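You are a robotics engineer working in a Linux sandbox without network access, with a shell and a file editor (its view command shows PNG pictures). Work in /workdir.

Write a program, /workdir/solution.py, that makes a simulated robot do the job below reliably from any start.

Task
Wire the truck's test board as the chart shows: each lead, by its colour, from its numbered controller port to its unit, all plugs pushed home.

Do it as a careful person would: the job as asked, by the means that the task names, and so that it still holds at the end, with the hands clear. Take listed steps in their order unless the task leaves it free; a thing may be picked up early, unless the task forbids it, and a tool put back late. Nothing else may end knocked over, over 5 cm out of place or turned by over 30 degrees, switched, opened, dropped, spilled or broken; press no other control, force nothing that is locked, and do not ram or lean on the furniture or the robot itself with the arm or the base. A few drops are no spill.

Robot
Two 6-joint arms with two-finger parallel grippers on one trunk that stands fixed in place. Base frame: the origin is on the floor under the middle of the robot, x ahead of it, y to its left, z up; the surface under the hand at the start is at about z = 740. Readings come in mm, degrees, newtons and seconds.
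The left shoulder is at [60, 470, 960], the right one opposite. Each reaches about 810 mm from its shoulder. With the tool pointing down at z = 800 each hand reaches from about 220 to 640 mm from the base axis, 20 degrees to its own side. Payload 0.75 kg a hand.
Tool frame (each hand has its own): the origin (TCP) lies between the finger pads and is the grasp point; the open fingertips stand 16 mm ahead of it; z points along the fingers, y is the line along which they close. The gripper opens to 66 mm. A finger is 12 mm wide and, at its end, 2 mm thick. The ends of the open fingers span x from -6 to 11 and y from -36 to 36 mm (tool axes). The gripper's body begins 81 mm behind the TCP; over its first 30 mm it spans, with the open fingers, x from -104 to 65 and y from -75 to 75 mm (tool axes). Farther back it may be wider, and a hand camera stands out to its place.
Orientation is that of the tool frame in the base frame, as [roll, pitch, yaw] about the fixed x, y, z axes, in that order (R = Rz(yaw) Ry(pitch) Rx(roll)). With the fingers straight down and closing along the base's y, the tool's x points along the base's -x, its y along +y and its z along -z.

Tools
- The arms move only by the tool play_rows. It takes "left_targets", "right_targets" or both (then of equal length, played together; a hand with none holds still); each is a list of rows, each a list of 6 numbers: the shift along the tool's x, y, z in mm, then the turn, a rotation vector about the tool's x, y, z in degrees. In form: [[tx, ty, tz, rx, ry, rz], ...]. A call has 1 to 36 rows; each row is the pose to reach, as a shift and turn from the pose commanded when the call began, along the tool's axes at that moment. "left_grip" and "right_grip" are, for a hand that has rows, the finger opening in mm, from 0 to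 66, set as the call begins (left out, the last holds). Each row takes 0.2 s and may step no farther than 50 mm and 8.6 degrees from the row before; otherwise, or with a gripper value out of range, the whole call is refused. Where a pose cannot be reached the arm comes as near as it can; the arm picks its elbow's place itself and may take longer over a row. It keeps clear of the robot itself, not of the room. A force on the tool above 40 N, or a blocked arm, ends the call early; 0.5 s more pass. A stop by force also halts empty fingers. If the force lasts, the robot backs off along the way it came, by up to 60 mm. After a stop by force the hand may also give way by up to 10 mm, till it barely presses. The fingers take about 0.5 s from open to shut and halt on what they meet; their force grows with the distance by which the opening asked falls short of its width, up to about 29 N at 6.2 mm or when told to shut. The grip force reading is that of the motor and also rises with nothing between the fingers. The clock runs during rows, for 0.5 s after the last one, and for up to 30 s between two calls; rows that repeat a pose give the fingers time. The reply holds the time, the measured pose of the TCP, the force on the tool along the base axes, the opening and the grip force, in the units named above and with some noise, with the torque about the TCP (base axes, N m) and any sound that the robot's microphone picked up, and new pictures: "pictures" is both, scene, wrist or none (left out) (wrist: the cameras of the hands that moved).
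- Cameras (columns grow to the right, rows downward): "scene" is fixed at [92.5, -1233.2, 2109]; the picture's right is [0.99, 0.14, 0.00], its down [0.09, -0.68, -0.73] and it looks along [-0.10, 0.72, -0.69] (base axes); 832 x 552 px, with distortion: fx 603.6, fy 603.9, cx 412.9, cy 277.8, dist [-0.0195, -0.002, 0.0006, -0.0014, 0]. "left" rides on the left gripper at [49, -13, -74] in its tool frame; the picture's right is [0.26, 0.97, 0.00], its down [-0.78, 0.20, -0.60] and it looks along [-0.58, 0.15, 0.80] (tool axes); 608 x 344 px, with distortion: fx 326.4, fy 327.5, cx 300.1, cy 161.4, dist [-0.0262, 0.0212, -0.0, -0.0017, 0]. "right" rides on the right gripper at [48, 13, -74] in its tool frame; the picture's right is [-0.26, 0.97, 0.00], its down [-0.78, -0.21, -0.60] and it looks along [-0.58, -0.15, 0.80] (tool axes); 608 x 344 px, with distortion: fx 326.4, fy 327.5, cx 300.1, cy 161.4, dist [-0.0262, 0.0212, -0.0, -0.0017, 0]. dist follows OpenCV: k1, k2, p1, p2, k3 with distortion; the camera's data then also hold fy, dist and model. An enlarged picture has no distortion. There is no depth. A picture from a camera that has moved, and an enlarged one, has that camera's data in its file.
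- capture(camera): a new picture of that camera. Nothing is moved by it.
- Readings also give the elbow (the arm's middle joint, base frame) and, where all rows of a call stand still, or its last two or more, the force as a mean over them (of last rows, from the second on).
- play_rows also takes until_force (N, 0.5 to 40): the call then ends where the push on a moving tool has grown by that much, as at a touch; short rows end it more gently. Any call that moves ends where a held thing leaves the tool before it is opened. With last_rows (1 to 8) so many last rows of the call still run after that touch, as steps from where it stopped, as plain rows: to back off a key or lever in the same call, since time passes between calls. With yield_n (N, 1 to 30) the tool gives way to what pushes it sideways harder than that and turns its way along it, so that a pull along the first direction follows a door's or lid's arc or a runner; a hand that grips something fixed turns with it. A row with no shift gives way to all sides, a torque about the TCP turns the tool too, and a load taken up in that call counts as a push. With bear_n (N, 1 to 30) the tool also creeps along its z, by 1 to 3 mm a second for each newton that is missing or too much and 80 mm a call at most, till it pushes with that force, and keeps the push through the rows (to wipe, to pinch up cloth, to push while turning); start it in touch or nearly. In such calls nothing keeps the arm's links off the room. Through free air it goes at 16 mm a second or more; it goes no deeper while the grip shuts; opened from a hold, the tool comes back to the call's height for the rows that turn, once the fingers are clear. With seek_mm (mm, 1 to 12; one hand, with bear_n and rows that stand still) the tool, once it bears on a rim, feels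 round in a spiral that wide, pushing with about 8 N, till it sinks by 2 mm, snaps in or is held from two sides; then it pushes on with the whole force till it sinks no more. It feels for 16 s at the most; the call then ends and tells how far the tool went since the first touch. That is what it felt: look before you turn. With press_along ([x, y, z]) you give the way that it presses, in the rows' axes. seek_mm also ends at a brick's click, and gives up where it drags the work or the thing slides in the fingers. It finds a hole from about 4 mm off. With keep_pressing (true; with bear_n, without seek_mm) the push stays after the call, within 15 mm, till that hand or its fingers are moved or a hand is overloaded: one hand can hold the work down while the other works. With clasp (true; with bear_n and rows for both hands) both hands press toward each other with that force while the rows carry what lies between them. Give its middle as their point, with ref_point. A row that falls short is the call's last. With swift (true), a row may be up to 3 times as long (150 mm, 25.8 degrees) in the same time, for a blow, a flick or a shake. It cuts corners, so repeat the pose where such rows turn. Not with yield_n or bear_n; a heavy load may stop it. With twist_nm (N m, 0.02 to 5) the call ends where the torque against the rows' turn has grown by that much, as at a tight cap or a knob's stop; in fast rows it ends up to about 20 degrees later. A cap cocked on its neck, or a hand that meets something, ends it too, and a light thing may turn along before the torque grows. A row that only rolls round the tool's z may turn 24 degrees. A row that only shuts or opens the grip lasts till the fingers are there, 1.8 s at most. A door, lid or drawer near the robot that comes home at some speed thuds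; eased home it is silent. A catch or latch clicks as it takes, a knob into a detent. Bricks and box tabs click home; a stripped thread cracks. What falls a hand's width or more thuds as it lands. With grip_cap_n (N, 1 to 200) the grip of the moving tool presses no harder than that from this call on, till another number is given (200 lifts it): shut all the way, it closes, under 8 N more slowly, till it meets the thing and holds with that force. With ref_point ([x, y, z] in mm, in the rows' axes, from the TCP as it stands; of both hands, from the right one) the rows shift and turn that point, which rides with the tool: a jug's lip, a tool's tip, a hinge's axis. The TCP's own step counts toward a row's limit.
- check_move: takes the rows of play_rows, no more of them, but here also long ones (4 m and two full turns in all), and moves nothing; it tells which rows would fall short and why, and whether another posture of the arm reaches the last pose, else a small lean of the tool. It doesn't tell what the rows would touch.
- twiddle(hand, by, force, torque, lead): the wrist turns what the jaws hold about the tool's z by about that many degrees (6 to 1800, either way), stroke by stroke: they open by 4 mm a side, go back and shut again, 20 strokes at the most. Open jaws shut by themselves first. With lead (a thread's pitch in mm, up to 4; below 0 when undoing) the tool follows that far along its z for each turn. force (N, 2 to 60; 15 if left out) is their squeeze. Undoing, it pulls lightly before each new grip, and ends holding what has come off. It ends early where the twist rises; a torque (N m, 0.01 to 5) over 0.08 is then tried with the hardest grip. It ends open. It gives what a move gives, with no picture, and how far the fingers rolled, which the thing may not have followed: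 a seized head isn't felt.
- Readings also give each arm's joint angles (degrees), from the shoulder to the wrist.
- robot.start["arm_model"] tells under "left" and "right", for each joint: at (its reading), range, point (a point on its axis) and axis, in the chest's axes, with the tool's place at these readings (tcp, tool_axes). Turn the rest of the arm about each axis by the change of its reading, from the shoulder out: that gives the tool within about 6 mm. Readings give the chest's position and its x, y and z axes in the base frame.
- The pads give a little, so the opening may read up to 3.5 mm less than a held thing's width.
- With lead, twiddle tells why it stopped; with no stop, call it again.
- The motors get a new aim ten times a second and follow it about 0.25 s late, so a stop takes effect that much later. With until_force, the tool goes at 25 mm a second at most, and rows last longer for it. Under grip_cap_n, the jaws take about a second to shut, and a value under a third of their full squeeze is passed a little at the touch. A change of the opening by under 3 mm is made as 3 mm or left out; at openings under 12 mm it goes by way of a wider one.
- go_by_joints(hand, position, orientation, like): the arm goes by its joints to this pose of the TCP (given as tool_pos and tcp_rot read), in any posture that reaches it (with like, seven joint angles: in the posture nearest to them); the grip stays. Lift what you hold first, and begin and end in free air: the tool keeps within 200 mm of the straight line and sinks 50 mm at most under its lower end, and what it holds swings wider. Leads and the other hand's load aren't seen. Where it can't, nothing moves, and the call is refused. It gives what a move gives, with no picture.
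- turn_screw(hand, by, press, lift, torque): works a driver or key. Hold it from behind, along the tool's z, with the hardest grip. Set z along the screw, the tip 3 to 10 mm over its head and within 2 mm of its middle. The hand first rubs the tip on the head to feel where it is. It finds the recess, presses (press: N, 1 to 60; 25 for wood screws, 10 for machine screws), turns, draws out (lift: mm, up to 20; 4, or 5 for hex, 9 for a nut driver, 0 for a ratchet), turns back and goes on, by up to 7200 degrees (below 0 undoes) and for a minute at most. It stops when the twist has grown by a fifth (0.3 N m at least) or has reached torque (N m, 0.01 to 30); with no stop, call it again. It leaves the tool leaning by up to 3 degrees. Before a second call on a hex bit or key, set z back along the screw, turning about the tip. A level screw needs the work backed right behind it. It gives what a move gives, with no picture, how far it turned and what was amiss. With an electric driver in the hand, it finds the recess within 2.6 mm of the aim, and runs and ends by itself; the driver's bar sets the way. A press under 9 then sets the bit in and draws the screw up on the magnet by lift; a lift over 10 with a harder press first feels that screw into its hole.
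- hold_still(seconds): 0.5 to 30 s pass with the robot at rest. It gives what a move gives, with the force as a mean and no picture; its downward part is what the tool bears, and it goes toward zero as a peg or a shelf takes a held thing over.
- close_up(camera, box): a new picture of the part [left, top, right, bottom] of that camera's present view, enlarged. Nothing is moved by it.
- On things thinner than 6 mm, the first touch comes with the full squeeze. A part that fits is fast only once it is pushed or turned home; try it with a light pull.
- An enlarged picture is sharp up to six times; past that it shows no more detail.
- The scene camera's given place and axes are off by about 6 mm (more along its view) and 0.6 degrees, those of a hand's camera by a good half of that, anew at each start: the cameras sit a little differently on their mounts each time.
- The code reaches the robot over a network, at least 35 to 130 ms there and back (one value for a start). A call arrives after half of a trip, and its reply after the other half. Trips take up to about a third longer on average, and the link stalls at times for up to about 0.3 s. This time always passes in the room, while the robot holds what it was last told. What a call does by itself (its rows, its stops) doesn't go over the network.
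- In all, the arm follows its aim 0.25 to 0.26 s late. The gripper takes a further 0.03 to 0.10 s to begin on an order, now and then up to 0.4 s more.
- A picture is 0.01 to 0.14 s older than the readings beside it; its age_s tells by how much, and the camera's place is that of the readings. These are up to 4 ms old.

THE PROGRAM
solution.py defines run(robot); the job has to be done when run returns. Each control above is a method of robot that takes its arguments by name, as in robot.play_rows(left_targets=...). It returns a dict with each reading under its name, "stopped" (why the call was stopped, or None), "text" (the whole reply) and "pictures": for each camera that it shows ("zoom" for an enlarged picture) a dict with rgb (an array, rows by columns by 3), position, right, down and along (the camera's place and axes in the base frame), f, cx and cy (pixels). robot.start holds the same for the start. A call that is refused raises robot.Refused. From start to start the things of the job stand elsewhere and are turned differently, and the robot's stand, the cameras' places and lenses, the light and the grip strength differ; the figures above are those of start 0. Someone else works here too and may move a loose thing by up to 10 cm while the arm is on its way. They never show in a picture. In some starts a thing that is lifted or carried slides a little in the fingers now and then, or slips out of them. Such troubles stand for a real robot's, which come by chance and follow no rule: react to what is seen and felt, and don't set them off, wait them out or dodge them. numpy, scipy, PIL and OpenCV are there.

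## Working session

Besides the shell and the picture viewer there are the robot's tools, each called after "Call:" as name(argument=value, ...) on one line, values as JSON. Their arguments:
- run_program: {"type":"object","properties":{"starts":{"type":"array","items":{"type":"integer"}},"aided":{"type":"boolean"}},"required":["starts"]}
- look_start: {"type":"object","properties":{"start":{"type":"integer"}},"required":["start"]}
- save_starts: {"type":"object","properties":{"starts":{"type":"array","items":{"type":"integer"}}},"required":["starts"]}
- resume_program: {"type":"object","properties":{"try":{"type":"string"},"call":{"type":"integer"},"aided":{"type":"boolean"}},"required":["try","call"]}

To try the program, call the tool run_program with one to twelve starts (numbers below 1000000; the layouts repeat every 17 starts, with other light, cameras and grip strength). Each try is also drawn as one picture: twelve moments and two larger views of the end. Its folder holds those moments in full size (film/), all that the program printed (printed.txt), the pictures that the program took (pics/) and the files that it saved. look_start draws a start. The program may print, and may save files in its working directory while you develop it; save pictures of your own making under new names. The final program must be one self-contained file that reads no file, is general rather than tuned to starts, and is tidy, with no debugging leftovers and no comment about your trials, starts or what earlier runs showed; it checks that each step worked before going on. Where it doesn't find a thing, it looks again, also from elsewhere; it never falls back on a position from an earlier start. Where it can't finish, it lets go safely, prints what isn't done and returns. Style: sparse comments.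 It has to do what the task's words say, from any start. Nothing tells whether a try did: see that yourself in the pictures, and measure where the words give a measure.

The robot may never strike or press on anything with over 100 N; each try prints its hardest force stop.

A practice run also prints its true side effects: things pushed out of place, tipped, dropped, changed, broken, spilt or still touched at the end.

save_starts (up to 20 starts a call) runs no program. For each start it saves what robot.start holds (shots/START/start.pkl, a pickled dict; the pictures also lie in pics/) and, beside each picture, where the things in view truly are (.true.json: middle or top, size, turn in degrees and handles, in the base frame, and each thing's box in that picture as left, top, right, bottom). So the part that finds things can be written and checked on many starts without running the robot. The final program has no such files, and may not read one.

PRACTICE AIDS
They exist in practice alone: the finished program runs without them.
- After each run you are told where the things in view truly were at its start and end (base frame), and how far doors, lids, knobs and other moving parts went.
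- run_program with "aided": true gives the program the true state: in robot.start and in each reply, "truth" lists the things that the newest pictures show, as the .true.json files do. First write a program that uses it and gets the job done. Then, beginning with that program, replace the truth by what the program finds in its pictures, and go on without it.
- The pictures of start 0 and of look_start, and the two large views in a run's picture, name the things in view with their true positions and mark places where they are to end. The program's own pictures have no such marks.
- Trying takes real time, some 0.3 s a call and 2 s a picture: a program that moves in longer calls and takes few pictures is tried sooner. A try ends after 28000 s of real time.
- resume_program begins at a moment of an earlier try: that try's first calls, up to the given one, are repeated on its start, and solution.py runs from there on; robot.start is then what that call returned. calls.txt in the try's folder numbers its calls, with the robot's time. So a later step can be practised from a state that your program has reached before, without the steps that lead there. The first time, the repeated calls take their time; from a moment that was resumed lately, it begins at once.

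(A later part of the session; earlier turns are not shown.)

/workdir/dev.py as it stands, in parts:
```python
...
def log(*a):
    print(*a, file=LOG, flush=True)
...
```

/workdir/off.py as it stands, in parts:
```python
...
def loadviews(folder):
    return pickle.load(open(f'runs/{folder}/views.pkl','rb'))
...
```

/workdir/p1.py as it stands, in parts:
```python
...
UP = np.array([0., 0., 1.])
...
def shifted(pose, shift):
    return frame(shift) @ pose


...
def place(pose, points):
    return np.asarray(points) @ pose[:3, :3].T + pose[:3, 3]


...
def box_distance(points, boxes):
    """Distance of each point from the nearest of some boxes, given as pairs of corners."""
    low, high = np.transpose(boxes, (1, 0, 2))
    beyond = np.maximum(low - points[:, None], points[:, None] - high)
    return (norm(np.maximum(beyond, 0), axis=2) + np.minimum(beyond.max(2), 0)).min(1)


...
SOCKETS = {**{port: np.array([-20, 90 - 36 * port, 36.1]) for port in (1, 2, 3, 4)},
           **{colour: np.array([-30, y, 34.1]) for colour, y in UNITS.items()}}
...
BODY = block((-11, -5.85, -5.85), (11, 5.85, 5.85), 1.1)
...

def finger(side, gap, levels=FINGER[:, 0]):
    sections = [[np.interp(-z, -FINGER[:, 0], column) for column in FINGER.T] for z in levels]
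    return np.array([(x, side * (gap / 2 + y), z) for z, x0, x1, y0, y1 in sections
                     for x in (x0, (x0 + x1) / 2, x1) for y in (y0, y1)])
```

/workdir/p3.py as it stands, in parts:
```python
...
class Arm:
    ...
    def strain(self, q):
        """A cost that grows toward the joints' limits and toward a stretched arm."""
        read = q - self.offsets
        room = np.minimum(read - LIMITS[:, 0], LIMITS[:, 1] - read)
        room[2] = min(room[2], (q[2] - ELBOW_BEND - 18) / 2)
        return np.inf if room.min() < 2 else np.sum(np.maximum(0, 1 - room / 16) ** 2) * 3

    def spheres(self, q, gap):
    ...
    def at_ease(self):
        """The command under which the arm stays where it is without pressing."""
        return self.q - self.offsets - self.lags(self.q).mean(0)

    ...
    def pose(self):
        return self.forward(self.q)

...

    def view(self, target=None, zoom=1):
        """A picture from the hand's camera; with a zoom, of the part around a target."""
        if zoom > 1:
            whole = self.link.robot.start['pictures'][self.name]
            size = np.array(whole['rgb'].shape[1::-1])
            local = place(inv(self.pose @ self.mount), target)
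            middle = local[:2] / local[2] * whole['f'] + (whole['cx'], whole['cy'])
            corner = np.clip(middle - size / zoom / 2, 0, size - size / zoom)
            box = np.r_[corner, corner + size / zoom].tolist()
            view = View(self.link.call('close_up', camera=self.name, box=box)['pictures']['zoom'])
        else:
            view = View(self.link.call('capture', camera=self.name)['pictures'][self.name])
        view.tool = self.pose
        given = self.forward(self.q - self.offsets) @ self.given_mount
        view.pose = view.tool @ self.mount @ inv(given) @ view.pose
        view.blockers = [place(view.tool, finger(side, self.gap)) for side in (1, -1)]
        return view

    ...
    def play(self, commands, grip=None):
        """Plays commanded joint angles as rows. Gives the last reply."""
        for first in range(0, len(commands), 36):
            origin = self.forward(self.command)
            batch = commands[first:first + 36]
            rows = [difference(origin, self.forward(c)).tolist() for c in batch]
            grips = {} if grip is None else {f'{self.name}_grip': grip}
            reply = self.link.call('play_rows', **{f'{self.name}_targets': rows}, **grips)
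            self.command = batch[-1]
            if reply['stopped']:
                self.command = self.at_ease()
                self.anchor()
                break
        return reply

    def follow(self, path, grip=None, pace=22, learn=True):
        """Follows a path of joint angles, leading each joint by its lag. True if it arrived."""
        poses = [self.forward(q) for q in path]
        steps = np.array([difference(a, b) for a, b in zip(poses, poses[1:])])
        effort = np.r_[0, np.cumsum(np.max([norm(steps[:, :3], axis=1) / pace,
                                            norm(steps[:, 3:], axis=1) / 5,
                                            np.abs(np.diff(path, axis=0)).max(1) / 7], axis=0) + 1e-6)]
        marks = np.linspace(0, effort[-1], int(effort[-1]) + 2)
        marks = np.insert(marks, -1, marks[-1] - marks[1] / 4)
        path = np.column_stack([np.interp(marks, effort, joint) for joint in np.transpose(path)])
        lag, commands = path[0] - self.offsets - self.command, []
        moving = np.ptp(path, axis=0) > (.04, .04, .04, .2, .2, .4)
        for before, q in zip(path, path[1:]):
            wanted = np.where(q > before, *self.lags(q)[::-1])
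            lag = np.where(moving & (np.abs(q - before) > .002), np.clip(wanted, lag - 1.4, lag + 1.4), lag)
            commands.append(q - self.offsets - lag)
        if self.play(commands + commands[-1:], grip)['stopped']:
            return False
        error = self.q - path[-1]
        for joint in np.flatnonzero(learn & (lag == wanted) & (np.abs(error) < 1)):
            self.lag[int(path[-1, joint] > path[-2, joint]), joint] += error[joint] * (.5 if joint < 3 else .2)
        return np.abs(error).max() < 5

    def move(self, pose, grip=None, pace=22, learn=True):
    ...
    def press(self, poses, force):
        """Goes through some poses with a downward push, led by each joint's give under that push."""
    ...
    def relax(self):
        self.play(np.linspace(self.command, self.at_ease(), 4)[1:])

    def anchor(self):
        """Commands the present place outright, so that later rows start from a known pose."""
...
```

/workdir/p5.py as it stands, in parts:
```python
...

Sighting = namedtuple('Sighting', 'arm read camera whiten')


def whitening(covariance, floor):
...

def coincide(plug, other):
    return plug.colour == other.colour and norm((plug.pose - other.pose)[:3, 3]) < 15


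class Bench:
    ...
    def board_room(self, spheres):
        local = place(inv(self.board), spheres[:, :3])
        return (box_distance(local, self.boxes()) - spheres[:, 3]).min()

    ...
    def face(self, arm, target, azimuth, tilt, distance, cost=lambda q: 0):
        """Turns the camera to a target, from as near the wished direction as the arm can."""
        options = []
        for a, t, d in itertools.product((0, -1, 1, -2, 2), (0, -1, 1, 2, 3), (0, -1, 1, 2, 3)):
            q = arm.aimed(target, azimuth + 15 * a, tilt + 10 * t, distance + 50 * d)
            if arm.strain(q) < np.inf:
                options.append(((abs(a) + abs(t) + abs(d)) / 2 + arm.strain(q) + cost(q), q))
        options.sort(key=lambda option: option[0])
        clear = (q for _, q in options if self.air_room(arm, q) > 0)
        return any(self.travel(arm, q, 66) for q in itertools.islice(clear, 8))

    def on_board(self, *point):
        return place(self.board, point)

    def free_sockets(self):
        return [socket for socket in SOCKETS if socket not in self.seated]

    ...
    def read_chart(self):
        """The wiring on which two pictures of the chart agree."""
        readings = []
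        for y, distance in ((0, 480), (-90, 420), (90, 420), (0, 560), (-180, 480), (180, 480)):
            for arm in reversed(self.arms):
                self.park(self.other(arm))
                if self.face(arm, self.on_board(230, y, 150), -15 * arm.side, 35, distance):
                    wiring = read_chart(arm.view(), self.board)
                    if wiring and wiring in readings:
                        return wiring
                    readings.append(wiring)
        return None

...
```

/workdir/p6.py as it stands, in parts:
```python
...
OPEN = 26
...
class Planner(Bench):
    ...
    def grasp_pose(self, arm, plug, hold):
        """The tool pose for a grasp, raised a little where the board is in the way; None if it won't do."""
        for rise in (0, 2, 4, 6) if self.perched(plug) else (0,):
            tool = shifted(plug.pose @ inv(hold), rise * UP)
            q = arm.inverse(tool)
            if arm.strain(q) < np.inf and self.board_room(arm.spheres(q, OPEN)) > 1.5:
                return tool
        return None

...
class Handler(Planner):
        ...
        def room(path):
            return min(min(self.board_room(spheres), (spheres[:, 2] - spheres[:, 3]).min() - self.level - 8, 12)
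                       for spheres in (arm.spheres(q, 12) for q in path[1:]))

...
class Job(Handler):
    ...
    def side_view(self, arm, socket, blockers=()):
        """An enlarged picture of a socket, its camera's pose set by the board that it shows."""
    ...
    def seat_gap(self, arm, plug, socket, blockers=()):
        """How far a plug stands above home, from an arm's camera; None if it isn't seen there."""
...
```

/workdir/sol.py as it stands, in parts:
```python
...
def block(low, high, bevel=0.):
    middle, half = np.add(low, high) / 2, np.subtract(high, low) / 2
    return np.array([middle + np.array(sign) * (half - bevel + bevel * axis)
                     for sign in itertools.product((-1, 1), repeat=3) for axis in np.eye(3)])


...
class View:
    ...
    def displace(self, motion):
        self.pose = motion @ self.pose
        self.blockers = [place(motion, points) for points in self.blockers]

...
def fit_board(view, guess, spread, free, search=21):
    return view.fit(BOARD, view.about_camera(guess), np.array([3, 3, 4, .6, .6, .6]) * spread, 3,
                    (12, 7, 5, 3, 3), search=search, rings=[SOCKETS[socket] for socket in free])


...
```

```bash
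cd /workdir && sed -n 291,560p p6.py; cat dev.py dev2.py an.sh lg.sh
```

```text
# ---------------------------------------------------------------- plugging in

HOME = 1.5  # the most that a plug which is home seems to stand proud
MOST_MOVES = 24


class Job(Handler):

    def __init__(self, robot):
        super().__init__(robot)
        self.holders = {}  # socket: the arm that pushed its plug, and that plug's pose in the tool frame

    def watch(self, holder, socket, azimuth):
        """Brings the other hand's camera to a clear side view of a socket."""
        arm, target = self.other(holder), self.on_board(*SOCKETS[socket] + 10 * UP)
        spheres = holder.spheres(holder.q, 12)
        spheres = spheres[norm(spheres[:, :3] - target, axis=1) > 45]

        def blocked(q):
            ray = np.linspace(target, (arm.forward(q) @ arm.mount)[:3, 3], 30)[2:]
            past = (norm(ray[:, None] - spheres[:, :3], axis=2) - spheres[:, 3]).min()
            past = min(past, self.board_room(np.c_[ray, np.zeros(len(ray))]))
            return max(0, 16 - past) / 2

        return self.face(arm, target, azimuth, 10, 340, blocked)

    def side_view(self, arm, socket, blockers=()):
        """An enlarged picture of a socket, its camera's pose set by the board that it shows."""
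        target = self.on_board(*SOCKETS[socket] + 12 * UP)
        view = arm.view(target, min(5, norm(target - (arm.pose @ arm.mount)[:3, 3]) / 115))
        own, view.blockers = view.blockers, view.blockers + list(blockers)
        fit = fit_board(view, self.board, .6, self.free_sockets(), search=36)
        if fit.support < .35:
            return None
        view.blockers = own
        view.displace(self.board @ inv(fit.pose))
        return view

    def sight_plug(self, holder, colour, grip, socket, spread):
        """The held plug's pose in the tool frame by the other hand's picture, or None.

        The spread tells how far off it may be, along the base's axes.
        """
        tool = holder.pose
        fingers = [place(tool, finger(side, holder.gap)) for side in (1, -1)]
        view = self.side_view(self.other(holder), socket, fingers + [place(tool @ grip, BODY)])
        if view is None:
            return None
        view.blockers.append(min(fingers, key=lambda points: norm(points.mean(0) - view.eye)))
        fit = fit_plug(view, colour, tool @ grip, (*spread, 1, 4, .1), 1, (7, 5, 3, 3), search=30)
        return inv(tool) @ fit.pose if fit.support > .5 else None

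    def seat_gap(self, arm, plug, socket, blockers=()):
        """How far a plug stands above home, from an arm's camera; None if it isn't seen there."""
        home = self.board @ plug.pose
        view = self.side_view(arm, socket, [place(home, BODY), *blockers])
        if view is None:
            return None
        view.blockers += sorted(blockers, key=lambda points: norm(points.mean(0) - view.eye))[:1]
        fits = [fit_plug(view, plug.colour, shifted(home, gap * UP), (.4, .4, 3, 15, 2, 2), 1, (8, 5, 3, 3))
                for gap in (0, 3, 6, 9)]
        best = max(fits, key=lambda fit: fit.count)
        return best.pose[2, 3] - home[2, 3] if best.support > .5 else None

    @staticmethod
    def touch_down(arm, pose):
        """Lowers the pin till it stands on something. Gives how far below a tool pose that is."""
        arm.move(shifted(pose, 5 * UP), pace=5)
        for _ in range(4):
            before = arm.pose
            arm.press([shifted(pose, (before[2, 3] - pose[2, 3] - 2) * UP)], 4)
            if before[2, 3] - arm.pose[2, 3] < 1.5:
                break
        return pose[2, 3] - arm.pose[2, 3]

    @staticmethod
    def enters(arm, rim):
        """Lowers the pin from the tool pose at which it would touch the rim. True if it sinks in."""
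        for height in (12, 6, 2.5, 2, 1.5):
            if height > 2 or norm((arm.pose - rim)[:2, 3]) > .8:
                arm.move(shifted(rim, height * UP), pace=max(2, height / 2.5))
        arm.move(shifted(rim, -1.3 * UP), pace=2, learn=False)
        for force in (3.5, 7):
            arm.press([shifted(arm.pose, -UP)], force)
        return arm.holding and rim[2, 3] - arm.pose[2, 3] > 2

    @staticmethod
    def push(arm, grip):
        """Pushes ever harder, rocking the plug about its pin. True if it snaps in."""
        start = arm.pose
        pin = frame(place(start @ grip, (16, 0, 0)))
        cone = [3.5 * turn((0, 0, azimuth))[0] for azimuth in range(0, 361, 30)] + [np.zeros(3)]
        snapped = False
        for force in (10, 14, 14, 18, 21, 24, 27):
            level = frame((0, 0, arm.pose[2, 3] - start[2, 3] - 1))
            leans = cone if force > 10 else cone[-1:]
            reply = arm.press([level @ pin @ frame(rotation=turn(lean)) @ inv(pin) @ start for lean in leans], force)
            snapped = any(sound in reply['text'] for sound in ('snap', 'click'))
            if snapped or reply['stopped'] or arm.pose[2, 3] < start[2, 3] - 9:
                break
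        arm.relax()
        return snapped

    def drive_home(self, arm, plug, grip, socket):
        """Pushes an entered plug home, gripping it anew if the fingers slide. True if it stays in."""
        start, home = arm.pose, self.board @ plug.pose
        for _ in range(3):
            if self.push(arm, grip):
                return True
            fingers = [place(arm.pose, finger(side, arm.gap)) for side in (1, -1)]
            gap = self.seat_gap(self.other(arm), plug, socket, fingers)
            if gap is None or gap > 4.5:
                return False
            if gap < .8:
                break
            arm.grip(18)
            arm.move(shifted(start, (home[2, 3] + gap + 1 - (start @ grip)[2, 3]) * UP), pace=3)
            arm.grip(0)
        return True

    def plug_in(self, arm, plug, grip, socket):
        """Takes a held plug from the lead-in to home. Gives its pose in the tool frame, or None.

        The pin first touches down beside the socket: that gives its height, and with the
        height known the side view gives its place.
        """
        rim = shifted(self.board @ plug.pose, 10 * UP)
        arm.move(shifted(rim, 14 * UP) @ inv(grip), pace=12)
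        for angle in (75, 105, 55):
            self.watch(arm, socket, heading(-rim[:3, 2]) + angle * arm.side)
            seen = self.sight_plug(arm, plug.colour, grip, socket, (2.5, 2.5, 1))
            if not arm.holding:
                break
            if seen is None:
                before = self.board
                self.track_board(self.other(arm).view())
                if self.board is not before:
                    break
                continue
            grip = seen
            sunk = self.touch_down(arm, shifted(rim, -9 * self.board[:3, 0]) @ inv(grip))
            grip = inv(arm.pose) @ shifted(arm.pose @ grip, sunk * UP)
            for _ in range(3):
                seen = self.sight_plug(arm, plug.colour, grip, socket, (2.5, 2.5, .2))
                arm.relax()
                arm.lift(14)
                if seen is None or not arm.holding:
                    break
                grip = seen
                if self.enters(arm, rim @ inv(grip)):
                    if self.drive_home(arm, plug, grip, socket):
                        return grip
                    break
            arm.relax()
            arm.lift((rim @ inv(grip))[2, 3] + 14 - arm.pose[2, 3])
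            grip = self.in_hand(arm, plug.colour, grip)
            if not self.well_held(grip, held(28)):
                break
        return None

    @staticmethod
    def way_out(tool, home):
        """Tool poses by which the open fingers draw back from a standing plug."""
        return [shifted(tool, home[:3, 2] * back + up * UP) for back, up in ((12, 4), (60, 26), (100, 56))]

    def let_go(self, arm, home):
        arm.grip(22)
        for pose, pace in zip(self.way_out(arm.pose, home), (6, 14, 18)):
            arm.move(pose, pace=pace)

    def press_again(self, socket, gap):
        """Takes hold of a plug that stands proud and pushes it once more."""
        plug, (arm, grip) = self.seated[socket], self.holders[socket]
        home = self.board @ plug.pose
        tool = shifted(home, gap * UP) @ inv(grip)
        way = self.way_out(tool, home)[::-1]
        self.park(self.other(arm))
        if self.travel(arm, arm.inverse(shifted(way[0], 90 * UP)), 22):
            if all(arm.move(pose, pace=pace) for pose, pace in zip(way + [tool], (18, 14, 10, 4))):
                arm.grip(0)
                if arm.holding:
                    self.push(arm, grip)
            self.let_go(arm, home)
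            self.rise(arm)

    def inspect(self, socket):
        """How far a plug stands above home: the least of some views, or None if none shows it."""
        arm, gaps = self.arms[int(SOCKETS[socket][1] < 0)], []
        self.park(self.other(arm))
        for azimuth in (-50, 0, -90, 40):
            if self.face(arm, self.on_board(*SOCKETS[socket]), azimuth * arm.side, 20, 300):
                gaps += [self.seat_gap(arm, self.seated[socket], socket)]
                gaps = [gap for gap in gaps if gap is not None]
                if gaps and (gaps[-1] < HOME or len(gaps) == 2):
                    break
        return min(gaps, default=None)

    def confirm(self, socket):
        """Checks a plug by sight and pushes it again if need be. One that isn't there counts as loose."""
        for chances in (2, 1, 0):
            gap = self.inspect(socket)
            if gap is None:
                del self.seated[socket]
            if gap is None or gap < HOME or not chances:
                return gap is not None and gap < HOME
            self.press_again(socket, gap)

    def perform(self, move):
        """Takes a plug to its socket and pushes it home, or else lays it on the table."""
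        arm, colour, socket, hold = move.arm, move.plug.colour, move.socket, held(*move.style)
        self.tried.append(move)
        grip = self.take(arm, move.plug, hold, exact=socket is not None)
        if grip is None:
            return
        if socket is not None:
            cost, azimuth = min(self.insertion(arm, socket, grip), self.insertion(arm, socket, hold))
            plug = Plug(colour, upright(socket, azimuth), 1)
            home = self.board @ plug.pose
            if cost < np.inf and self.carry(arm, self.lead_in(home) @ inv(grip)):
                seen = self.in_hand(arm, colour, grip)
                grip = grip if seen is None else seen
                grip = self.plug_in(arm, plug, grip, socket) if arm.holding and self.well_held(grip, hold) else None
                if grip is not None:
                    self.let_go(arm, home)
                    self.seated[socket], self.holders[socket] = plug, (arm, grip)
                    gap = self.seat_gap(self.other(arm), plug, socket)
                    self.park(self.other(arm))
                    self.rise(arm)
                    if gap is None or gap > HOME:
                        self.confirm(socket)
                    return
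        spots = [move.spot] if socket is None else []
        self.lay_down(arm, spots + [spot for _, spot in self.resting_places(move.plug, {})] + [move.plug.pose], hold)

    def wire(self):
        """Plugs in all leads. Gives the sockets that aren't done."""
        side, doubtful = 1, []
        for _ in range(MOST_MOVES):
            if not self.free_sockets():
                doubtful = [socket for socket in sorted(SOCKETS, key=lambda s: SOCKETS[s][1]) if not self.confirm(socket)]
            move = self.next_move(side) if self.free_sockets() else None
            if move is None:
                break
            self.perform(move)
            side = move.arm.side
        return [socket for socket in SOCKETS if socket in doubtful or socket not in self.seated]

    def work(self):
        """Does the job. Gives what isn't done."""
        if not any(self.calibrate() for _ in range(3)):
            return ['the test board was not found, so no lead is plugged in']
        self.wiring = self.read_chart()
        if not self.wiring:
            return ['the chart could not be read, so no lead is plugged in']
        undone = self.wire()
        return [f'the {colour} lead is not home in ' + (f'port {socket}' if socket == ends[0] else f'the {socket} unit')
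                for colour, ends in self.wiring.items() for socket in ends if socket in undone]


def run(robot):
    job = Job(robot)
    for failure in job.work():
        print('Not done:', failure)
    for arm in job.arms:
        job.park(arm)
import pickle, time, traceback, os
np.set_printoptions(precision=2, suppress=True, linewidth=170)
LOG = open('log.txt', 'w')
VIEWS = []
def log(*a):
    print(*a, file=LOG, flush=True)
_view = Arm.view
def view_(self, *a, **k):
    v = _view(self, *a, **k)
    v.n = len(VIEWS)
    VIEWS.append(dict(arm=self.name, rgb=v.rgb, f=v.f, centre=v.centre, pose=v.pose, tool=v.tool, blockers=v.blockers, q=self.q, offsets=self.offsets, mount=self.mount, gap=self.gap, truth=self.link.truth, call=self.link.n, board=BENCH[0].board, seated={k:tuple(p) for k,p in BENCH[0].seated.items()}))
    return v
Arm.view = view_
BENCH = [None]
_fit = View.fit
def fit_(self, solids, where, sigma, step, *a, **k):
    f = _fit(self, solids, where, sigma, step, *a, **k)
    if solids[0].colour != 'dark' or len(solids) > 2: VIEWS[self.n].setdefault('draw', []).append(([tuple(s) for s in solids], VIEWS[self.n]['pose'] @ inv(self.pose) @ f.pose, step, f.support, f.count, f.x))
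    return f
View.fit = fit_
STATES = {}
def plain(x):
    if isinstance(x, Arm): return ('ARM', x.name)
    if isinstance(x, tuple) and hasattr(x, '_fields'): return ('NT', type(x).__name__, [plain(y) for y in x])
    if isinstance(x, (list, tuple)): return type(x)(plain(y) for y in x)
    if isinstance(x, dict): return {k: plain(y) for k, y in x.items()}
    return x
def unplain(x, job):
    if isinstance(x, tuple) and x and isinstance(x[0], str) and x[0] == 'ARM': return job.arms[x[1] == 'right']
    if isinstance(x, tuple) and x and isinstance(x[0], str) and x[0] == 'NT': return globals()[x[1]](*[unplain(y, job) for y in x[2]])
    if isinstance(x, (list, tuple)): return type(x)(unplain(y, job) for y in x)
    if isinstance(x, dict): return {k: unplain(y, job) for k, y in x.items()}
    return x
def snapshot():
    b = BENCH[0]
    return (plain({k: v for k, v in b.__dict__.items() if k not in ('link', 'arms')}), [dict(offsets=a.offsets, mount=a.mount, lag=a.lag.copy(), command=a.command) for a in b.arms])
def restore(robot, folder, n):
    robot.start['pictures'] = pickle.load(open(f"/workdir/shots/{int(folder.split('start')[1]) % 17}/start.pkl", 'rb'))['pictures']
    job = Job(robot)
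    top, arms = pickle.load(open('/workdir/runs/' + folder + '/states.pkl', 'rb'))[n]
    job.__dict__.update(unplain(top, job)); job.link.n = n
    for a, d in zip(job.arms, arms): a.__dict__.update(d)
    return job
_call = Link.call
Link.n = 0; Link.truth = None
def call_(self, tool, **k):
    STATES[self.n] = snapshot()
    self.n += 1
    r = _call(self, tool, **k)
    if r.get('stopped') == 'refused': log('REFUSED', self.n, tool, r['text'])
    if r.get('truth'): self.truth = r['truth']
    if r.get('stopped'): log('STOPPED', self.n, r['stopped'])
    for l in r.get('text', '').split('\n'):
        if 'heard' in l: log('  call', self.n, l)
    return r
Link.call = call_
def spy(owner, name, show):
    f = owner[name] if isinstance(owner, dict) else getattr(owner, name)
    def g(*a, **k):
        r = f(*a, **k)
        s = show(r, *a, **k)
        if s is not None: log(f'[{BENCH[0].link.n} v{len(VIEWS)-1}]', name, *s)
        return r
    if isinstance(owner, dict): owner[name] = g
    else: setattr(owner, name, g)
def fs(f): return ('none',) if f is None else (f.x, round(f.support, 2), f.count)
def ps(p): return f'{p.colour}({p.pose[0,3]:.0f},{p.pose[1,3]:.0f},{p.pose[2,3]:.0f} {heading(p.pose[:,0]):.0f} s{p.score:.2f})'
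G = globals()
spy(G, 'fit_fingers', lambda r, *a: fs(r))
spy(G, 'find_board', lambda r, *a, **k: fs(r))
spy(G, 'find_plugs', lambda r, *a, **k: [ps(p) for p in r] or None)
spy(G, 'read_chart', lambda r, *a, **k: [r])
spy(Bench, 'adjust', lambda r, s, *a: [round(r, 2), s.board[:3, 3], round(heading(s.board[:, 0]), 1)])
spy(Bench, 'calibrate', lambda r, s: [r] + [x for a in s.arms for x in (a.offsets, difference(a.given_mount, a.mount))])
spy(Bench, 'face', lambda r, s, arm, *a, **k: None if r else ['FAILED', arm.name, *a])
spy(Bench, 'survey', lambda r, s, *w: [ps(p) for p in s.loose] + [s.crossings])
_init = Bench.__init__
def init_(self, robot):
    BENCH[0] = self; _init(self, robot)
Bench.__init__ = init_
def dump():
    for v in VIEWS: v['rgb'] = cv2.imencode('.png', v['rgb'], [cv2.IMWRITE_PNG_COMPRESSION, 1])[1]
    pickle.dump(VIEWS, open('views.pkl', 'wb')); pickle.dump(STATES, open('states.pkl', 'wb'))
_adjust = Bench.adjust
def adjust_(self, sightings, fingers):
    pickle.dump(([(s.arm.name, s.read, s.camera, s.whiten) for s in sightings], {a.name: (f.x, f.covariance) for a, f in fingers.items()}), open('sight.pkl', 'wb'))
    return _adjust(self, sightings, fingers)
Bench.adjust = adjust_
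def gs(g): return ['none'] if g is None else [g[:3, 3], 'slant', round(heading(g[::2, 0]), 1)]
def true_plug(s, colour, near):
    T = [t for t in (s.link.truth or []) if t['name'] == colour + ' plug']
    if not T: return ''
    t = min(T, key=lambda t: norm(np.array(t['centre']) - near)); return f"true {t['centre']} tilt {t['tilt']}"
def last(s):
    d = VIEWS[-1].get('draw', [])
    return ' '.join(f'{x[3]:.2f}/{x[4]}' for x in d[-5:])
def sspy(name, show):
    spy(Job, name, show); setattr(Job, name, staticmethod(getattr(Job, name)))
spy(Job, 'plan', lambda r, s: [f'{m.cost:.1f} {m.arm.name[0]} {ps(m.plug)} {m.style} ->{m.socket if m.spot is None else (m.spot[:2, 3].round(), round(heading(m.spot[:, 0])))};' for m in r[:1]] + [len(r)])
spy(Job, 'close_look', lambda r, s, a, p: [r and ps(r), last(s), true_plug(s, p.colour, p.pose[:3, 3])])
spy(Job, 'in_hand', lambda r, s, a, c, e: gs(r) + ['gap', a.gap, last(s)])
spy(Job, 'take', lambda r, s, a, p, h, **k: [r is not None])
spy(Job, 'carry', lambda r, s, a, p: [r, a.q.round(), a.gap])
spy(Job, 'watch', lambda r, s, a, *k: [r, s.other(a).q.round()])
spy(Job, 'sight_plug', lambda r, s, a, c, g, k, *h, **kw: ['none', last(s)] if r is None else ['d', (a.pose @ r - a.pose @ g)[:3, 3].round(1), round(difference(g, r)[4], 1), 'tip', (place(inv(s.board) @ a.pose @ r, (21, 0, 0)) - SOCKETS[k]).round(1), last(s), true_plug(s, c, a.pose[:3, 3])])
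spy(Job, 'seat_gap', lambda r, s, a, p, k, *b: [r and round(r, 1), last(s), true_plug(s, p.colour, place(s.board, SOCKETS[k]))])
spy(Job, 'lay_down', lambda r, *a: [])
spy(Job, 'plug_in', lambda r, *a: [r is not None])
spy(Job, 'pinches', lambda r, *a: [r])
spy(Job, 'inspect', lambda r, s, k: [k, r])
spy(Job, 'press_again', lambda r, s, *a: a)
sspy('touch_down', lambda r, a, p: [round(r, 1)])
sspy('enters', lambda r, a, p: [r, (a.pose - p)[:3, 3].round(1)])
FORCE = [0]
sspy('push', lambda r, *a: [r, FORCE[0]])
def pr(r, a, p, f):
    FORCE[0] = f; return [f, 'err', (a.pose - p[-1])[:3, 3], 'F', r.get(a.name + '_mean force'), a.gap]
spy(Arm, 'press', pr)
spy(Arm, 'move', lambda r, a, p, *k, **kw: [r, a.name[0], p[:3, 3].round(), 'err', (a.pose - p)[:3, 3].round(1)])
spy(Arm, 'grip', lambda r, a, g: [g, a.gap, a.reading('grasp_force')])
_run = run
T0 = time.time()
def run(robot):
    try:
        _run(robot)
    except Exception:
        traceback.print_exc(file=LOG); print('crash')
    finally:
        dump(); LOG.flush()
        print(len(BENCH[0].seated), 'seated', f'{time.time() - T0:.0f}s cpu {time.process_time():.0f}s')
#!/bin/bash
# anomalies of a batch: an.sh NNN
for d in runs/$1_start*; do
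echo "== $d moves $(grep -c ' plan ' $d/log.txt) snaps $(grep -c 'heard: snap' $d/log.txt) misses $(grep -c 'enters False' $d/log.txt) push $(grep ' push ' $d/log.txt | awk '{printf "%s%s ", substr($4,1,1), $5}') gaps $(grep ' inspect ' $d/log.txt | awk '{printf "%.1f ", $5}')"
grep -E "take False|plug_in False|STOP|REFUSED|FAILED|Error|carry False|in_hand none|pinches True|press_again|close_look None|sight_plug none|seat_gap None|array|heard: [^s]|calibrate False|read_chart None" $d/log.txt | cut -c1-${W:-110}
done
#!/bin/bash
# brief log: lg.sh RUN [extra regex]
d=$(ls -d runs/$1* | head -1)
grep -E "plan|take|enter|push|seat_gap|lay_down|resting|STOP|REFUSED|FAILED|heard|Error|calibrate|carry False|watch False|in_hand none|inspect|press_home${2:+|$2}" $d/log.txt | cut -c1-${W:-150}
```

```bash
cd /workdir && cat off.py vw.py e4.py; ls runs | tail -20; du -sh runs; df -h /workdir | tail -1; nproc
```

```text
import pickle,types,time,io,sys
src=open('sol.py').read()+'\n'+open('dev.py').read().replace("open('log.txt', 'w')","sys.stdout")+'\n'+open('dev2.py').read()
exec(src)
class R: pass
def setq(job,arm,q,gap=None):
    r=job.link.readings=dict(job.link.readings)
    read=q-arm.offsets; p=arm.forward(read)
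    r[arm.name+'_joint angles']=np.insert(read,2,0).tolist(); r[arm.name+'_tool_pos']=p[:3,3].tolist()
    r[arm.name+'_tcp_rot']=[heading((p[2,2],p[2,1])),-np.degrees(np.arcsin(p[2,0])),heading(p[:2,0])]
    if gap is not None: r[arm.name+'_finger_gap']=gap
def offline(folder,n):
    start=int(folder.split('start')[1])%17
    r=R(); r.start=pickle.load(open(f'shots/{start}/start.pkl','rb')); r.Refused=Exception
    top,arms=pickle.load(open(f'runs/{folder}/states.pkl','rb'))[n]
    job=Job(r); job.__dict__.update(unplain(top,job))
    for a,d in zip(job.arms,arms):
        a.__dict__.update(d); setq(job,a,a.command+a.offsets+a.lags(a.command+a.offsets).mean(0))
    return job
def loadviews(folder):
    return pickle.load(open(f'runs/{folder}/views.pkl','rb'))
def mkview(d):
    p=d['pose']
    v=View(dict(rgb=cv2.imdecode(d['rgb'],1),f=d['f'],cx=d['centre'][0],cy=d['centre'][1],position=p[:3,3],right=p[:3,0],down=p[:3,1],along=p[:3,2]))
    v.blockers=d['blockers']; v.tool=d['tool']; v.n=len(VIEWS); VIEWS.append(dict(pose=v.pose)); return v
from sol import *
import pickle, sys, glob
np.set_printoptions(precision=2, suppress=True, linewidth=170)
def folder(r):
    return r if '/' in r else sorted(glob.glob(f'/workdir/runs/{r}*'))[0]
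def load(r): return pickle.load(open(folder(r)+'/views.pkl','rb'))
def mkview(d):
    rgb=cv2.imdecode(d['rgb'],1)
    v=View(dict(rgb=rgb,f=d['f'],cx=d['centre'][0],cy=d['centre'][1],position=d['pose'][:3,3],right=d['pose'][:3,0],down=d['pose'][:3,1],along=d['pose'][:3,2]))
    v.blockers=d['blockers']; v.tool=d['tool']; return v
def draw(v,im,solids,pose,step,col=(0,255,255)):
    P,N,C=v.outline(solids,pose,step)
    for u in v.pixel(place(pose,P)): cv2.circle(im,(int(u[0]*4),int(u[1]*4)),4,col,-1,cv2.LINE_AA,2)
def sheet(ims,cols,w,out='v/a.png'):
    ims=[cv2.resize(im,(w,int(w*344/608)),interpolation=cv2.INTER_AREA) for im in ims]
    while len(ims)%cols: ims.append(ims[0]*0)
    cv2.imwrite('/workdir/'+out,np.vstack([np.hstack(ims[i:i+cols]) for i in range(0,len(ims),cols)]))
def label(im,t):
    im=np.ascontiguousarray(im[::-1,::-1]); cv2.putText(im,t,(4,24),0,.8,(0,255,255),2); return im
if __name__=='__main__':
    V=load(sys.argv[1]); cols,w=int(sys.argv[2]),int(sys.argv[3]); ks=[]
    for a in sys.argv[4:]:
        ks+=list(range(int(a.split('-')[0]),int(a.split('-')[-1])+1))
    ims=[]
    for k in ks:
        if k>=len(V): break
        d=V[k]; v=mkview(d); im=np.ascontiguousarray(v.rgb[...,::-1])
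        D=d.get('draw',[]); B=[x for x in D if len(x[0])>3]; P=[x for x in D if len(x[0])<=3]
        if d['f']>400 and P: P=[P[-1]] if len(P)!=3 else [max(P,key=lambda x:x[4])]
        for solids,pose,step,*_ in sorted(B,key=lambda x:-x[4])[:1]+P: draw(v,im,[Solid(*s) for s in solids],pose,step,(0,255,255) if len(solids)>3 else (0,255,0))
        ims.append(label(im,f"{k} {d['arm'][0]}"))
    sheet(ims,cols,w)
def _run(robot):
    job = restore(robot, '022_start5', 474); job.tried = []
    for a in job.arms: a.anchor(); job.rise(a)
    print(job.wire())
    for a in job.arms: job.park(a)
021_start11
021_start14
021_start2
021_start5
022_start0
022_start11
022_start5
023_start5
024_start5
025_start18
025_start19
025_start20
025_start21
025_start22
025_start23
025_start24
025_start25
025_start26
025_start27
026_start25
2.6G	runs
/dev/vda        252G  4.1G   78G   5% /
2
```

```bash
cd /workdir && cat > t.py <<'EOF'
exec(open('off.py').read())
import glob
HANDBLOCK=block((-32,-40,-130),(40,40,-54))
BODYBLOCK=block((-28,-75,-120),(28,75,-76))
res=[]
for folder in ['025_start20','025_start23','025_start18']:
    V=loadviews(folder)
    for k,d in enumerate(V):
        B=[x for x in d.get('draw',[]) if len(x[0])>3]
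        if d['f']>600 and B:
            res.append((B[0][3],B[0][4],folder,k))
res.sort()
print([(round(a,2),b,c[-2:],k) for a,b,c,k in res[:40]], len(res))
EOF
python t.py; python vw.py 025_start20 2 600 130 132
```

```text
[(0.31, 58, '20', 130), (0.33, 62, '20', 132), (0.34, 67, '23', 79), (0.34, 69, '23', 77), (0.44, 79, '18', 109), (0.48, 89, '20', 134), (0.5, 91, '20', 78), (0.55, 68, '20', 120), (0.56, 98, '18', 35), (0.56, 109, '23', 81), (0.56, 96, '20', 135), (0.57, 117, '18', 91), (0.57, 101, '23', 82), (0.58, 76, '20', 109), (0.59, 113, '20', 108), (0.61, 95, '18', 90), (0.61, 112, '20', 121), (0.62, 130, '20', 79), (0.63, 83, '20', 119), (0.63, 52, '23', 53), (0.65, 96, '18', 67), (0.66, 136, '18', 110), (0.66, 118, '18', 66), (0.66, 65, '23', 52), (0.67, 153, '20', 45), (0.67, 117, '20', 44), (0.67, 166, '23', 63), (0.67, 64, '18', 99), (0.67, 62, '23', 54), (0.68, 203, '23', 117), (0.69, 64, '18', 102), (0.69, 52, '18', 101), (0.69, 195, '18', 92), (0.69, 159, '23', 101), (0.7, 176, '23', 120), (0.7, 121, '23', 36), (0.7, 135, '20', 53), (0.7, 112, '23', 61), (0.71, 177, '20', 136), (0.71, 202, '20', 146)] 101
```

View /workdir/v/a.png

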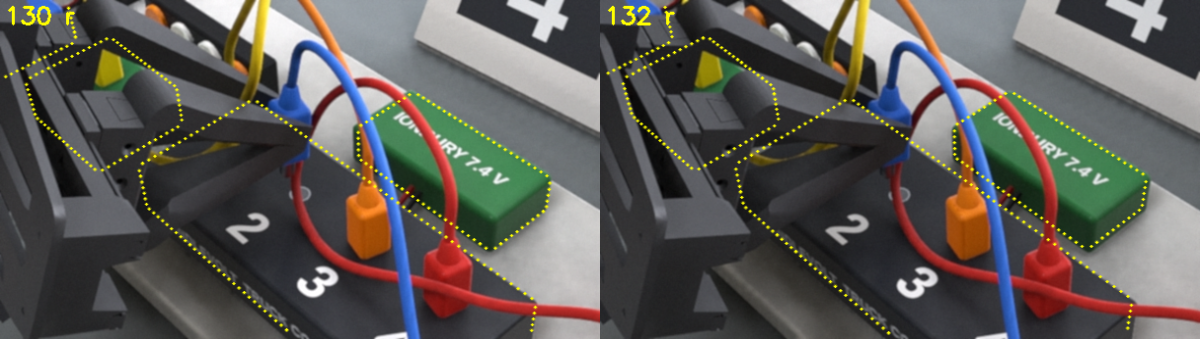

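```bash
cd /workdir && mkdir -p old/v25 && cp p?.py old/v25/ && python - <<'EOF'
import re
def sub(fn, a, b, n=1):
    s=open(fn).read()
    assert s.count(a)>=1, (fn,a)
    assert n!=1 or s.count(a)==1, (fn,a,s.count(a))
    open(fn,'w').write(s.replace(a,b))

# hand shapes
sub('p1.py', """

def finger(side""", """PALM = block((-32, -60, -130), (45, 60, -54))


def finger(side""")
sub('p3.py', """        return np.inf if room.min() < 2 else np.sum(np.maximum(0, 1 - room / 16) ** 2) * 3
""", """        if room.min() < 1.5:
            return np.inf
        return 3 * np.sum(np.maximum(0, 1 - room / 16) ** 2) + 6 * (room.min() < 4)
""")
sub('p3.py', """    def view(self, target=None, zoom=1):""", """    def fingers(self):
        return [place(self.pose, finger(side, self.gap)) for side in (1, -1)]

    def view(self, target=None, zoom=1):""")
sub('p3.py', """        view.blockers = [place(view.tool, finger(side, self.gap)) for side in (1, -1)]
""", """        view.blockers = self.fingers()
""")
sub('p3.py', """            if reply['stopped']:
                self.command = self.at_ease()
                self.anchor()
                break
        return reply
""", """            if self.fell_short(reply):
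                self.command = self.at_ease()
                self.anchor()
                break
        return reply

    @staticmethod
    def fell_short(reply):
        return bool(reply['stopped']) or 'out of reach' in reply['text']
""")
sub('p3.py', """        if self.play(commands + commands[-1:], grip)['stopped']:
            return False
        error = self.q - path[-1]
        for joint in np.flatnonzero(learn & (lag == wanted) & (np.abs(error) < 1)):
            self.lag[int(path[-1, joint] > path[-2, joint]), joint] += error[joint] * (.5 if joint < 3 else .2)
        return np.abs(error).max() < 5
""", """        reply = self.play(commands + commands[-1:], grip)
        error = self.q - path[-1]
        if learn and not self.fell_short(reply):
            for joint in np.flatnonzero((lag == wanted) & (np.abs(error) < 1)):
                rising = int(path[-1, joint] > path[-2, joint])
                self.lag[rising, joint] += error[joint] * (.5 if joint < 3 else .2)
        return not reply['stopped'] and np.abs(error).max() < 5
""")
sub('p5.py', "((0, 480), (-90, 420), (90, 420), (0, 560), (-180, 480), (180, 480))", "((-140, 460), (-70, 420), (-210, 440), (0, 520), (-280, 480), (90, 460))")
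sub('p6.py', """            if arm.strain(q) < np.inf and self.board_room(arm.spheres(q, OPEN)) > 1.5:
                return tool
""", """            if arm.strain(q) < np.inf:
                spheres = arm.spheres(q, OPEN)
                if self.board_room(spheres) > 1.5 and stand_room(spheres) > 0:
                    return tool
""")
sub('p5.py', """def coincide(""", """def stand_room(spheres):
    \"\"\"Distance of some spheres from the robot's stand.\"\"\"
    return (box_distance(spheres[:, :3], [STAND]) - spheres[:, 3]).min()


def coincide(""")
sub('p5.py', """Sighting = namedtuple('Sighting', 'arm read camera whiten')
""", """Sighting = namedtuple('Sighting', 'arm read camera whiten')
STAND = ((-200, -600, 0), (178, 600, 860))
""")
sub('p6.py', """    def side_view(self, arm, socket, blockers=()):
        \"\"\"An enlarged picture of a socket, its camera's pose set by the board that it shows.\"\"\"
        target = self.on_board(*SOCKETS[socket] + 12 * UP)
        view = arm.view(target, min(5, norm(target - (arm.pose @ arm.mount)[:3, 3]) / 115))
        own, view.blockers = view.blockers, view.blockers + list(blockers)
        fit = fit_board(view, self.board, .6, self.free_sockets(), search=36)
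        if fit.support < .35:
            return None
        view.blockers = own
        view.displace(self.board @ inv(fit.pose))
        return view
""", """    def side_view(self, arm, socket, plug_pose):
        \"\"\"An enlarged picture of a socket, its camera's pose set by the board that it shows.\"\"\"
        target, other = self.on_board(*SOCKETS[socket] + 12 * UP), self.other(arm)
        view = arm.view(target, min(5, norm(target - (arm.pose @ arm.mount)[:3, 3]) / 115))
        own, fingers = view.blockers, other.fingers()
        view.blockers = own + fingers + [place(other.pose, PALM), place(plug_pose, BODY)]
        fit = fit_board(view, self.board, .6, self.free_sockets(), search=36)
        if fit.support < (.28 if fit.count > 50 else .35):
            return None
        view.blockers = own
        view.displace(self.board @ inv(fit.pose))
        view.blockers.append(min(fingers, key=lambda points: norm(points.mean(0) - view.eye)))
        return view
""")
sub('p6.py', """        fingers = [place(tool, finger(side, holder.gap)) for side in (1, -1)]
        view = self.side_view(self.other(holder), socket, fingers + [place(tool @ grip, BODY)])
        if view is None:
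            return None
        view.blockers.append(min(fingers, key=lambda points: norm(points.mean(0) - view.eye)))
""", """        view = self.side_view(self.other(holder), socket, tool @ grip)
        if view is None:
            return None
""")
sub('p6.py', """    def seat_gap(self, arm, plug, socket, blockers=()):""", """    def seat_gap(self, arm, plug, socket):""")
sub('p6.py', """        view = self.side_view(arm, socket, [place(home, BODY), *blockers])
        if view is None:
            return None
        view.blockers += sorted(blockers, key=lambda points: norm(points.mean(0) - view.eye))[:1]
""", """        view = self.side_view(arm, socket, home)
        if view is None:
            return None
""")
sub('p6.py', """            fingers = [place(arm.pose, finger(side, arm.gap)) for side in (1, -1)]
            gap = self.seat_gap(self.other(arm), plug, socket, fingers)
""", """            gap = self.seat_gap(self.other(arm), plug, socket)
""")
sub('p6.py', """            if snapped or reply['stopped'] or arm.pose[2, 3] < start[2, 3] - 9:
                break
        arm.relax()
        return snapped
""", """            if snapped or reply['stopped'] or arm.pose[2, 3] < start[2, 3] - 9:
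                break
        if snapped and not reply['stopped']:
            arm.press([shifted(start, (arm.pose[2, 3] - start[2, 3] - 1) * UP)], force + 4)
        arm.press([arm.pose], 1)
        return snapped
""")
sub('p6.py', "HOME = 1.5", "HOME = .9")
sub('dev.py', """        if 'heard' in l: log('  call', self.n, l)
""", """        if 'heard' in l: log('  call', self.n, l)
        if 'out of reach' in l: log('SHORT', self.n, l)
""")
sub('an.sh', 'take False|', 'take False|SHORT|')
EOF
sed -n 148,160p p1.py; python mk.py dev.py dev2.py; grep -h -B3 -A12 'heard: snap' runs/025_start25/log.txt | cut -c1-170 | head -40
```

```text
    return frame(SOCKETS[socket] + 11 * UP, turn((0, 0, azimuth)) @ axes)


# A finger's cross-sections in the tool frame: z, x from and to, y from and to beyond the gap.
FINGER = np.array([(16, -.7, 9.2, 0, 1.8), (-22.4, -14.15, 17, 3.65, 18.4), (-54, -25, 33, 6, 24)])
PALM = block((-32, -60, -130), (45, 60, -54))


def finger(side, gap, levels=FINGER[:, 0]):
    sections = [[np.interp(-z, -FINGER[:, 0], column) for column in FINGER.T] for z in levels]
    return np.array([(x, side * (gap / 2 + y), z) for z, x0, x1, y0, y1 in sections
                     for x in (x0, (x0 + x1) / 2, x1) for y in (y0, y1)])

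[114 v40] press 3.5 err [ 0.21  0.4  -0.91] F [3.22, -1.9, 5.71] 10.9
[115 v40] press 7 err [-0.04 -0.12 -1.64] F [3.52, -2.34, 9.51] 10.9
[115 v40] enters True [-1.2 -0.2 -6. ]
  call 116 heard: snap
[116 v40] press 10 err [-0.06 -0.31 -2.36] F [5.31, -4.93, 11.14] 10.9
[117 v40] push True 10
[117 v40] plug_in True
[118 v40] grip 22 21.8 0.0
[119 v40] move True l [472.  21. 801.] err [ 0.7 -0.6  1.1]
[120 v40] move True l [424.  27. 823.] err [ 0.9 -1.2  0.6]
[121 v40] move True l [384.  32. 853.] err [-0.8 -0.8 -2. ]
[122 v41] seat_gap -0.3 0.91/244 0.90/95 0.91/100 0.89/97 0.36/39 true [491.0, 17.0, 786.0] tilt 1
[125 v41] move True l [383.  32. 930.] err [-2.2  1.1  1.1]
[127 v42] find_board [-1.02  1.54  1.15  0.24  0.26 -0.01] 0.9 311
[127 v42] find_plugs red(368,-139,746 -156 s0.78)
[127 v42] find_plugs orange(316,-103,746 -83 s0.51)
--
[157 v48] press 7 err [-0.08 -0.01  0.32] F [7.23, 4.99, 7.12] 10.9
[157 v48] enters True [-0.3 -0.3 -3.6]
[158 v48] press 10 err [ 0.08 -0.26 -2.5 ] F [7.52, 5.55, 9.23] 10.9
  call 159 heard: snap
[159 v48] press 14 err [-1.08 -0.37 -1.36] F [10.67, 6.65, 12.02] 10.9
[160 v48] push True 14
[160 v48] plug_in True
[161 v48] grip 22 21.8 0.0
[162 v48] move True r [469. -68. 800.] err [ 0.5 -0.2 -1. ]
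[163 v48] move True r [423. -81. 822.] err [ 0.3  1.  -1.8]
[164 v48] move True r [384. -93. 852.] err [ 0.3  0.4 -0.4]
[165 v49] seat_gap -0.3 0.91/210 0.72/80 0.74/81 0.75/80 0.47/50 true [488.0, -60.0, 785.0] tilt 3
[168 v49] move True r [384. -92. 930.] err [-1.   2.1  2.6]
[170 v50] find_board [ 2.68  0.63  0.29  0.14 -0.32  0.06] 0.93 296
[173 v53] find_plugs orange(315,-103,746 -83 s0.58) orange(256,234,746 95 s0.60) orange(256,234,746 95 s0.59)
[173 v53] find_plugs yellow(263,-179,746 -87 s0.70) yellow(237,165,746 94 s0.84)
--
[212 v64] press 7 err [-0.12  0.11  0.28] F [2.05, -0.22, 11.48] 10.9
[212 v64] enters True [-0.3 -0.3 -3.5]
[213 v64] press 10 err [-0.3   0.08  0.8 ] F [8.33, -3.04, 11.82] 10.9
  call 214 heard: snap
[214 v64] press 14 err [-1.43  0.35 -4.96] F [3.62, -1.72, 15.92] 10.9
[215 v64] push True 14
```

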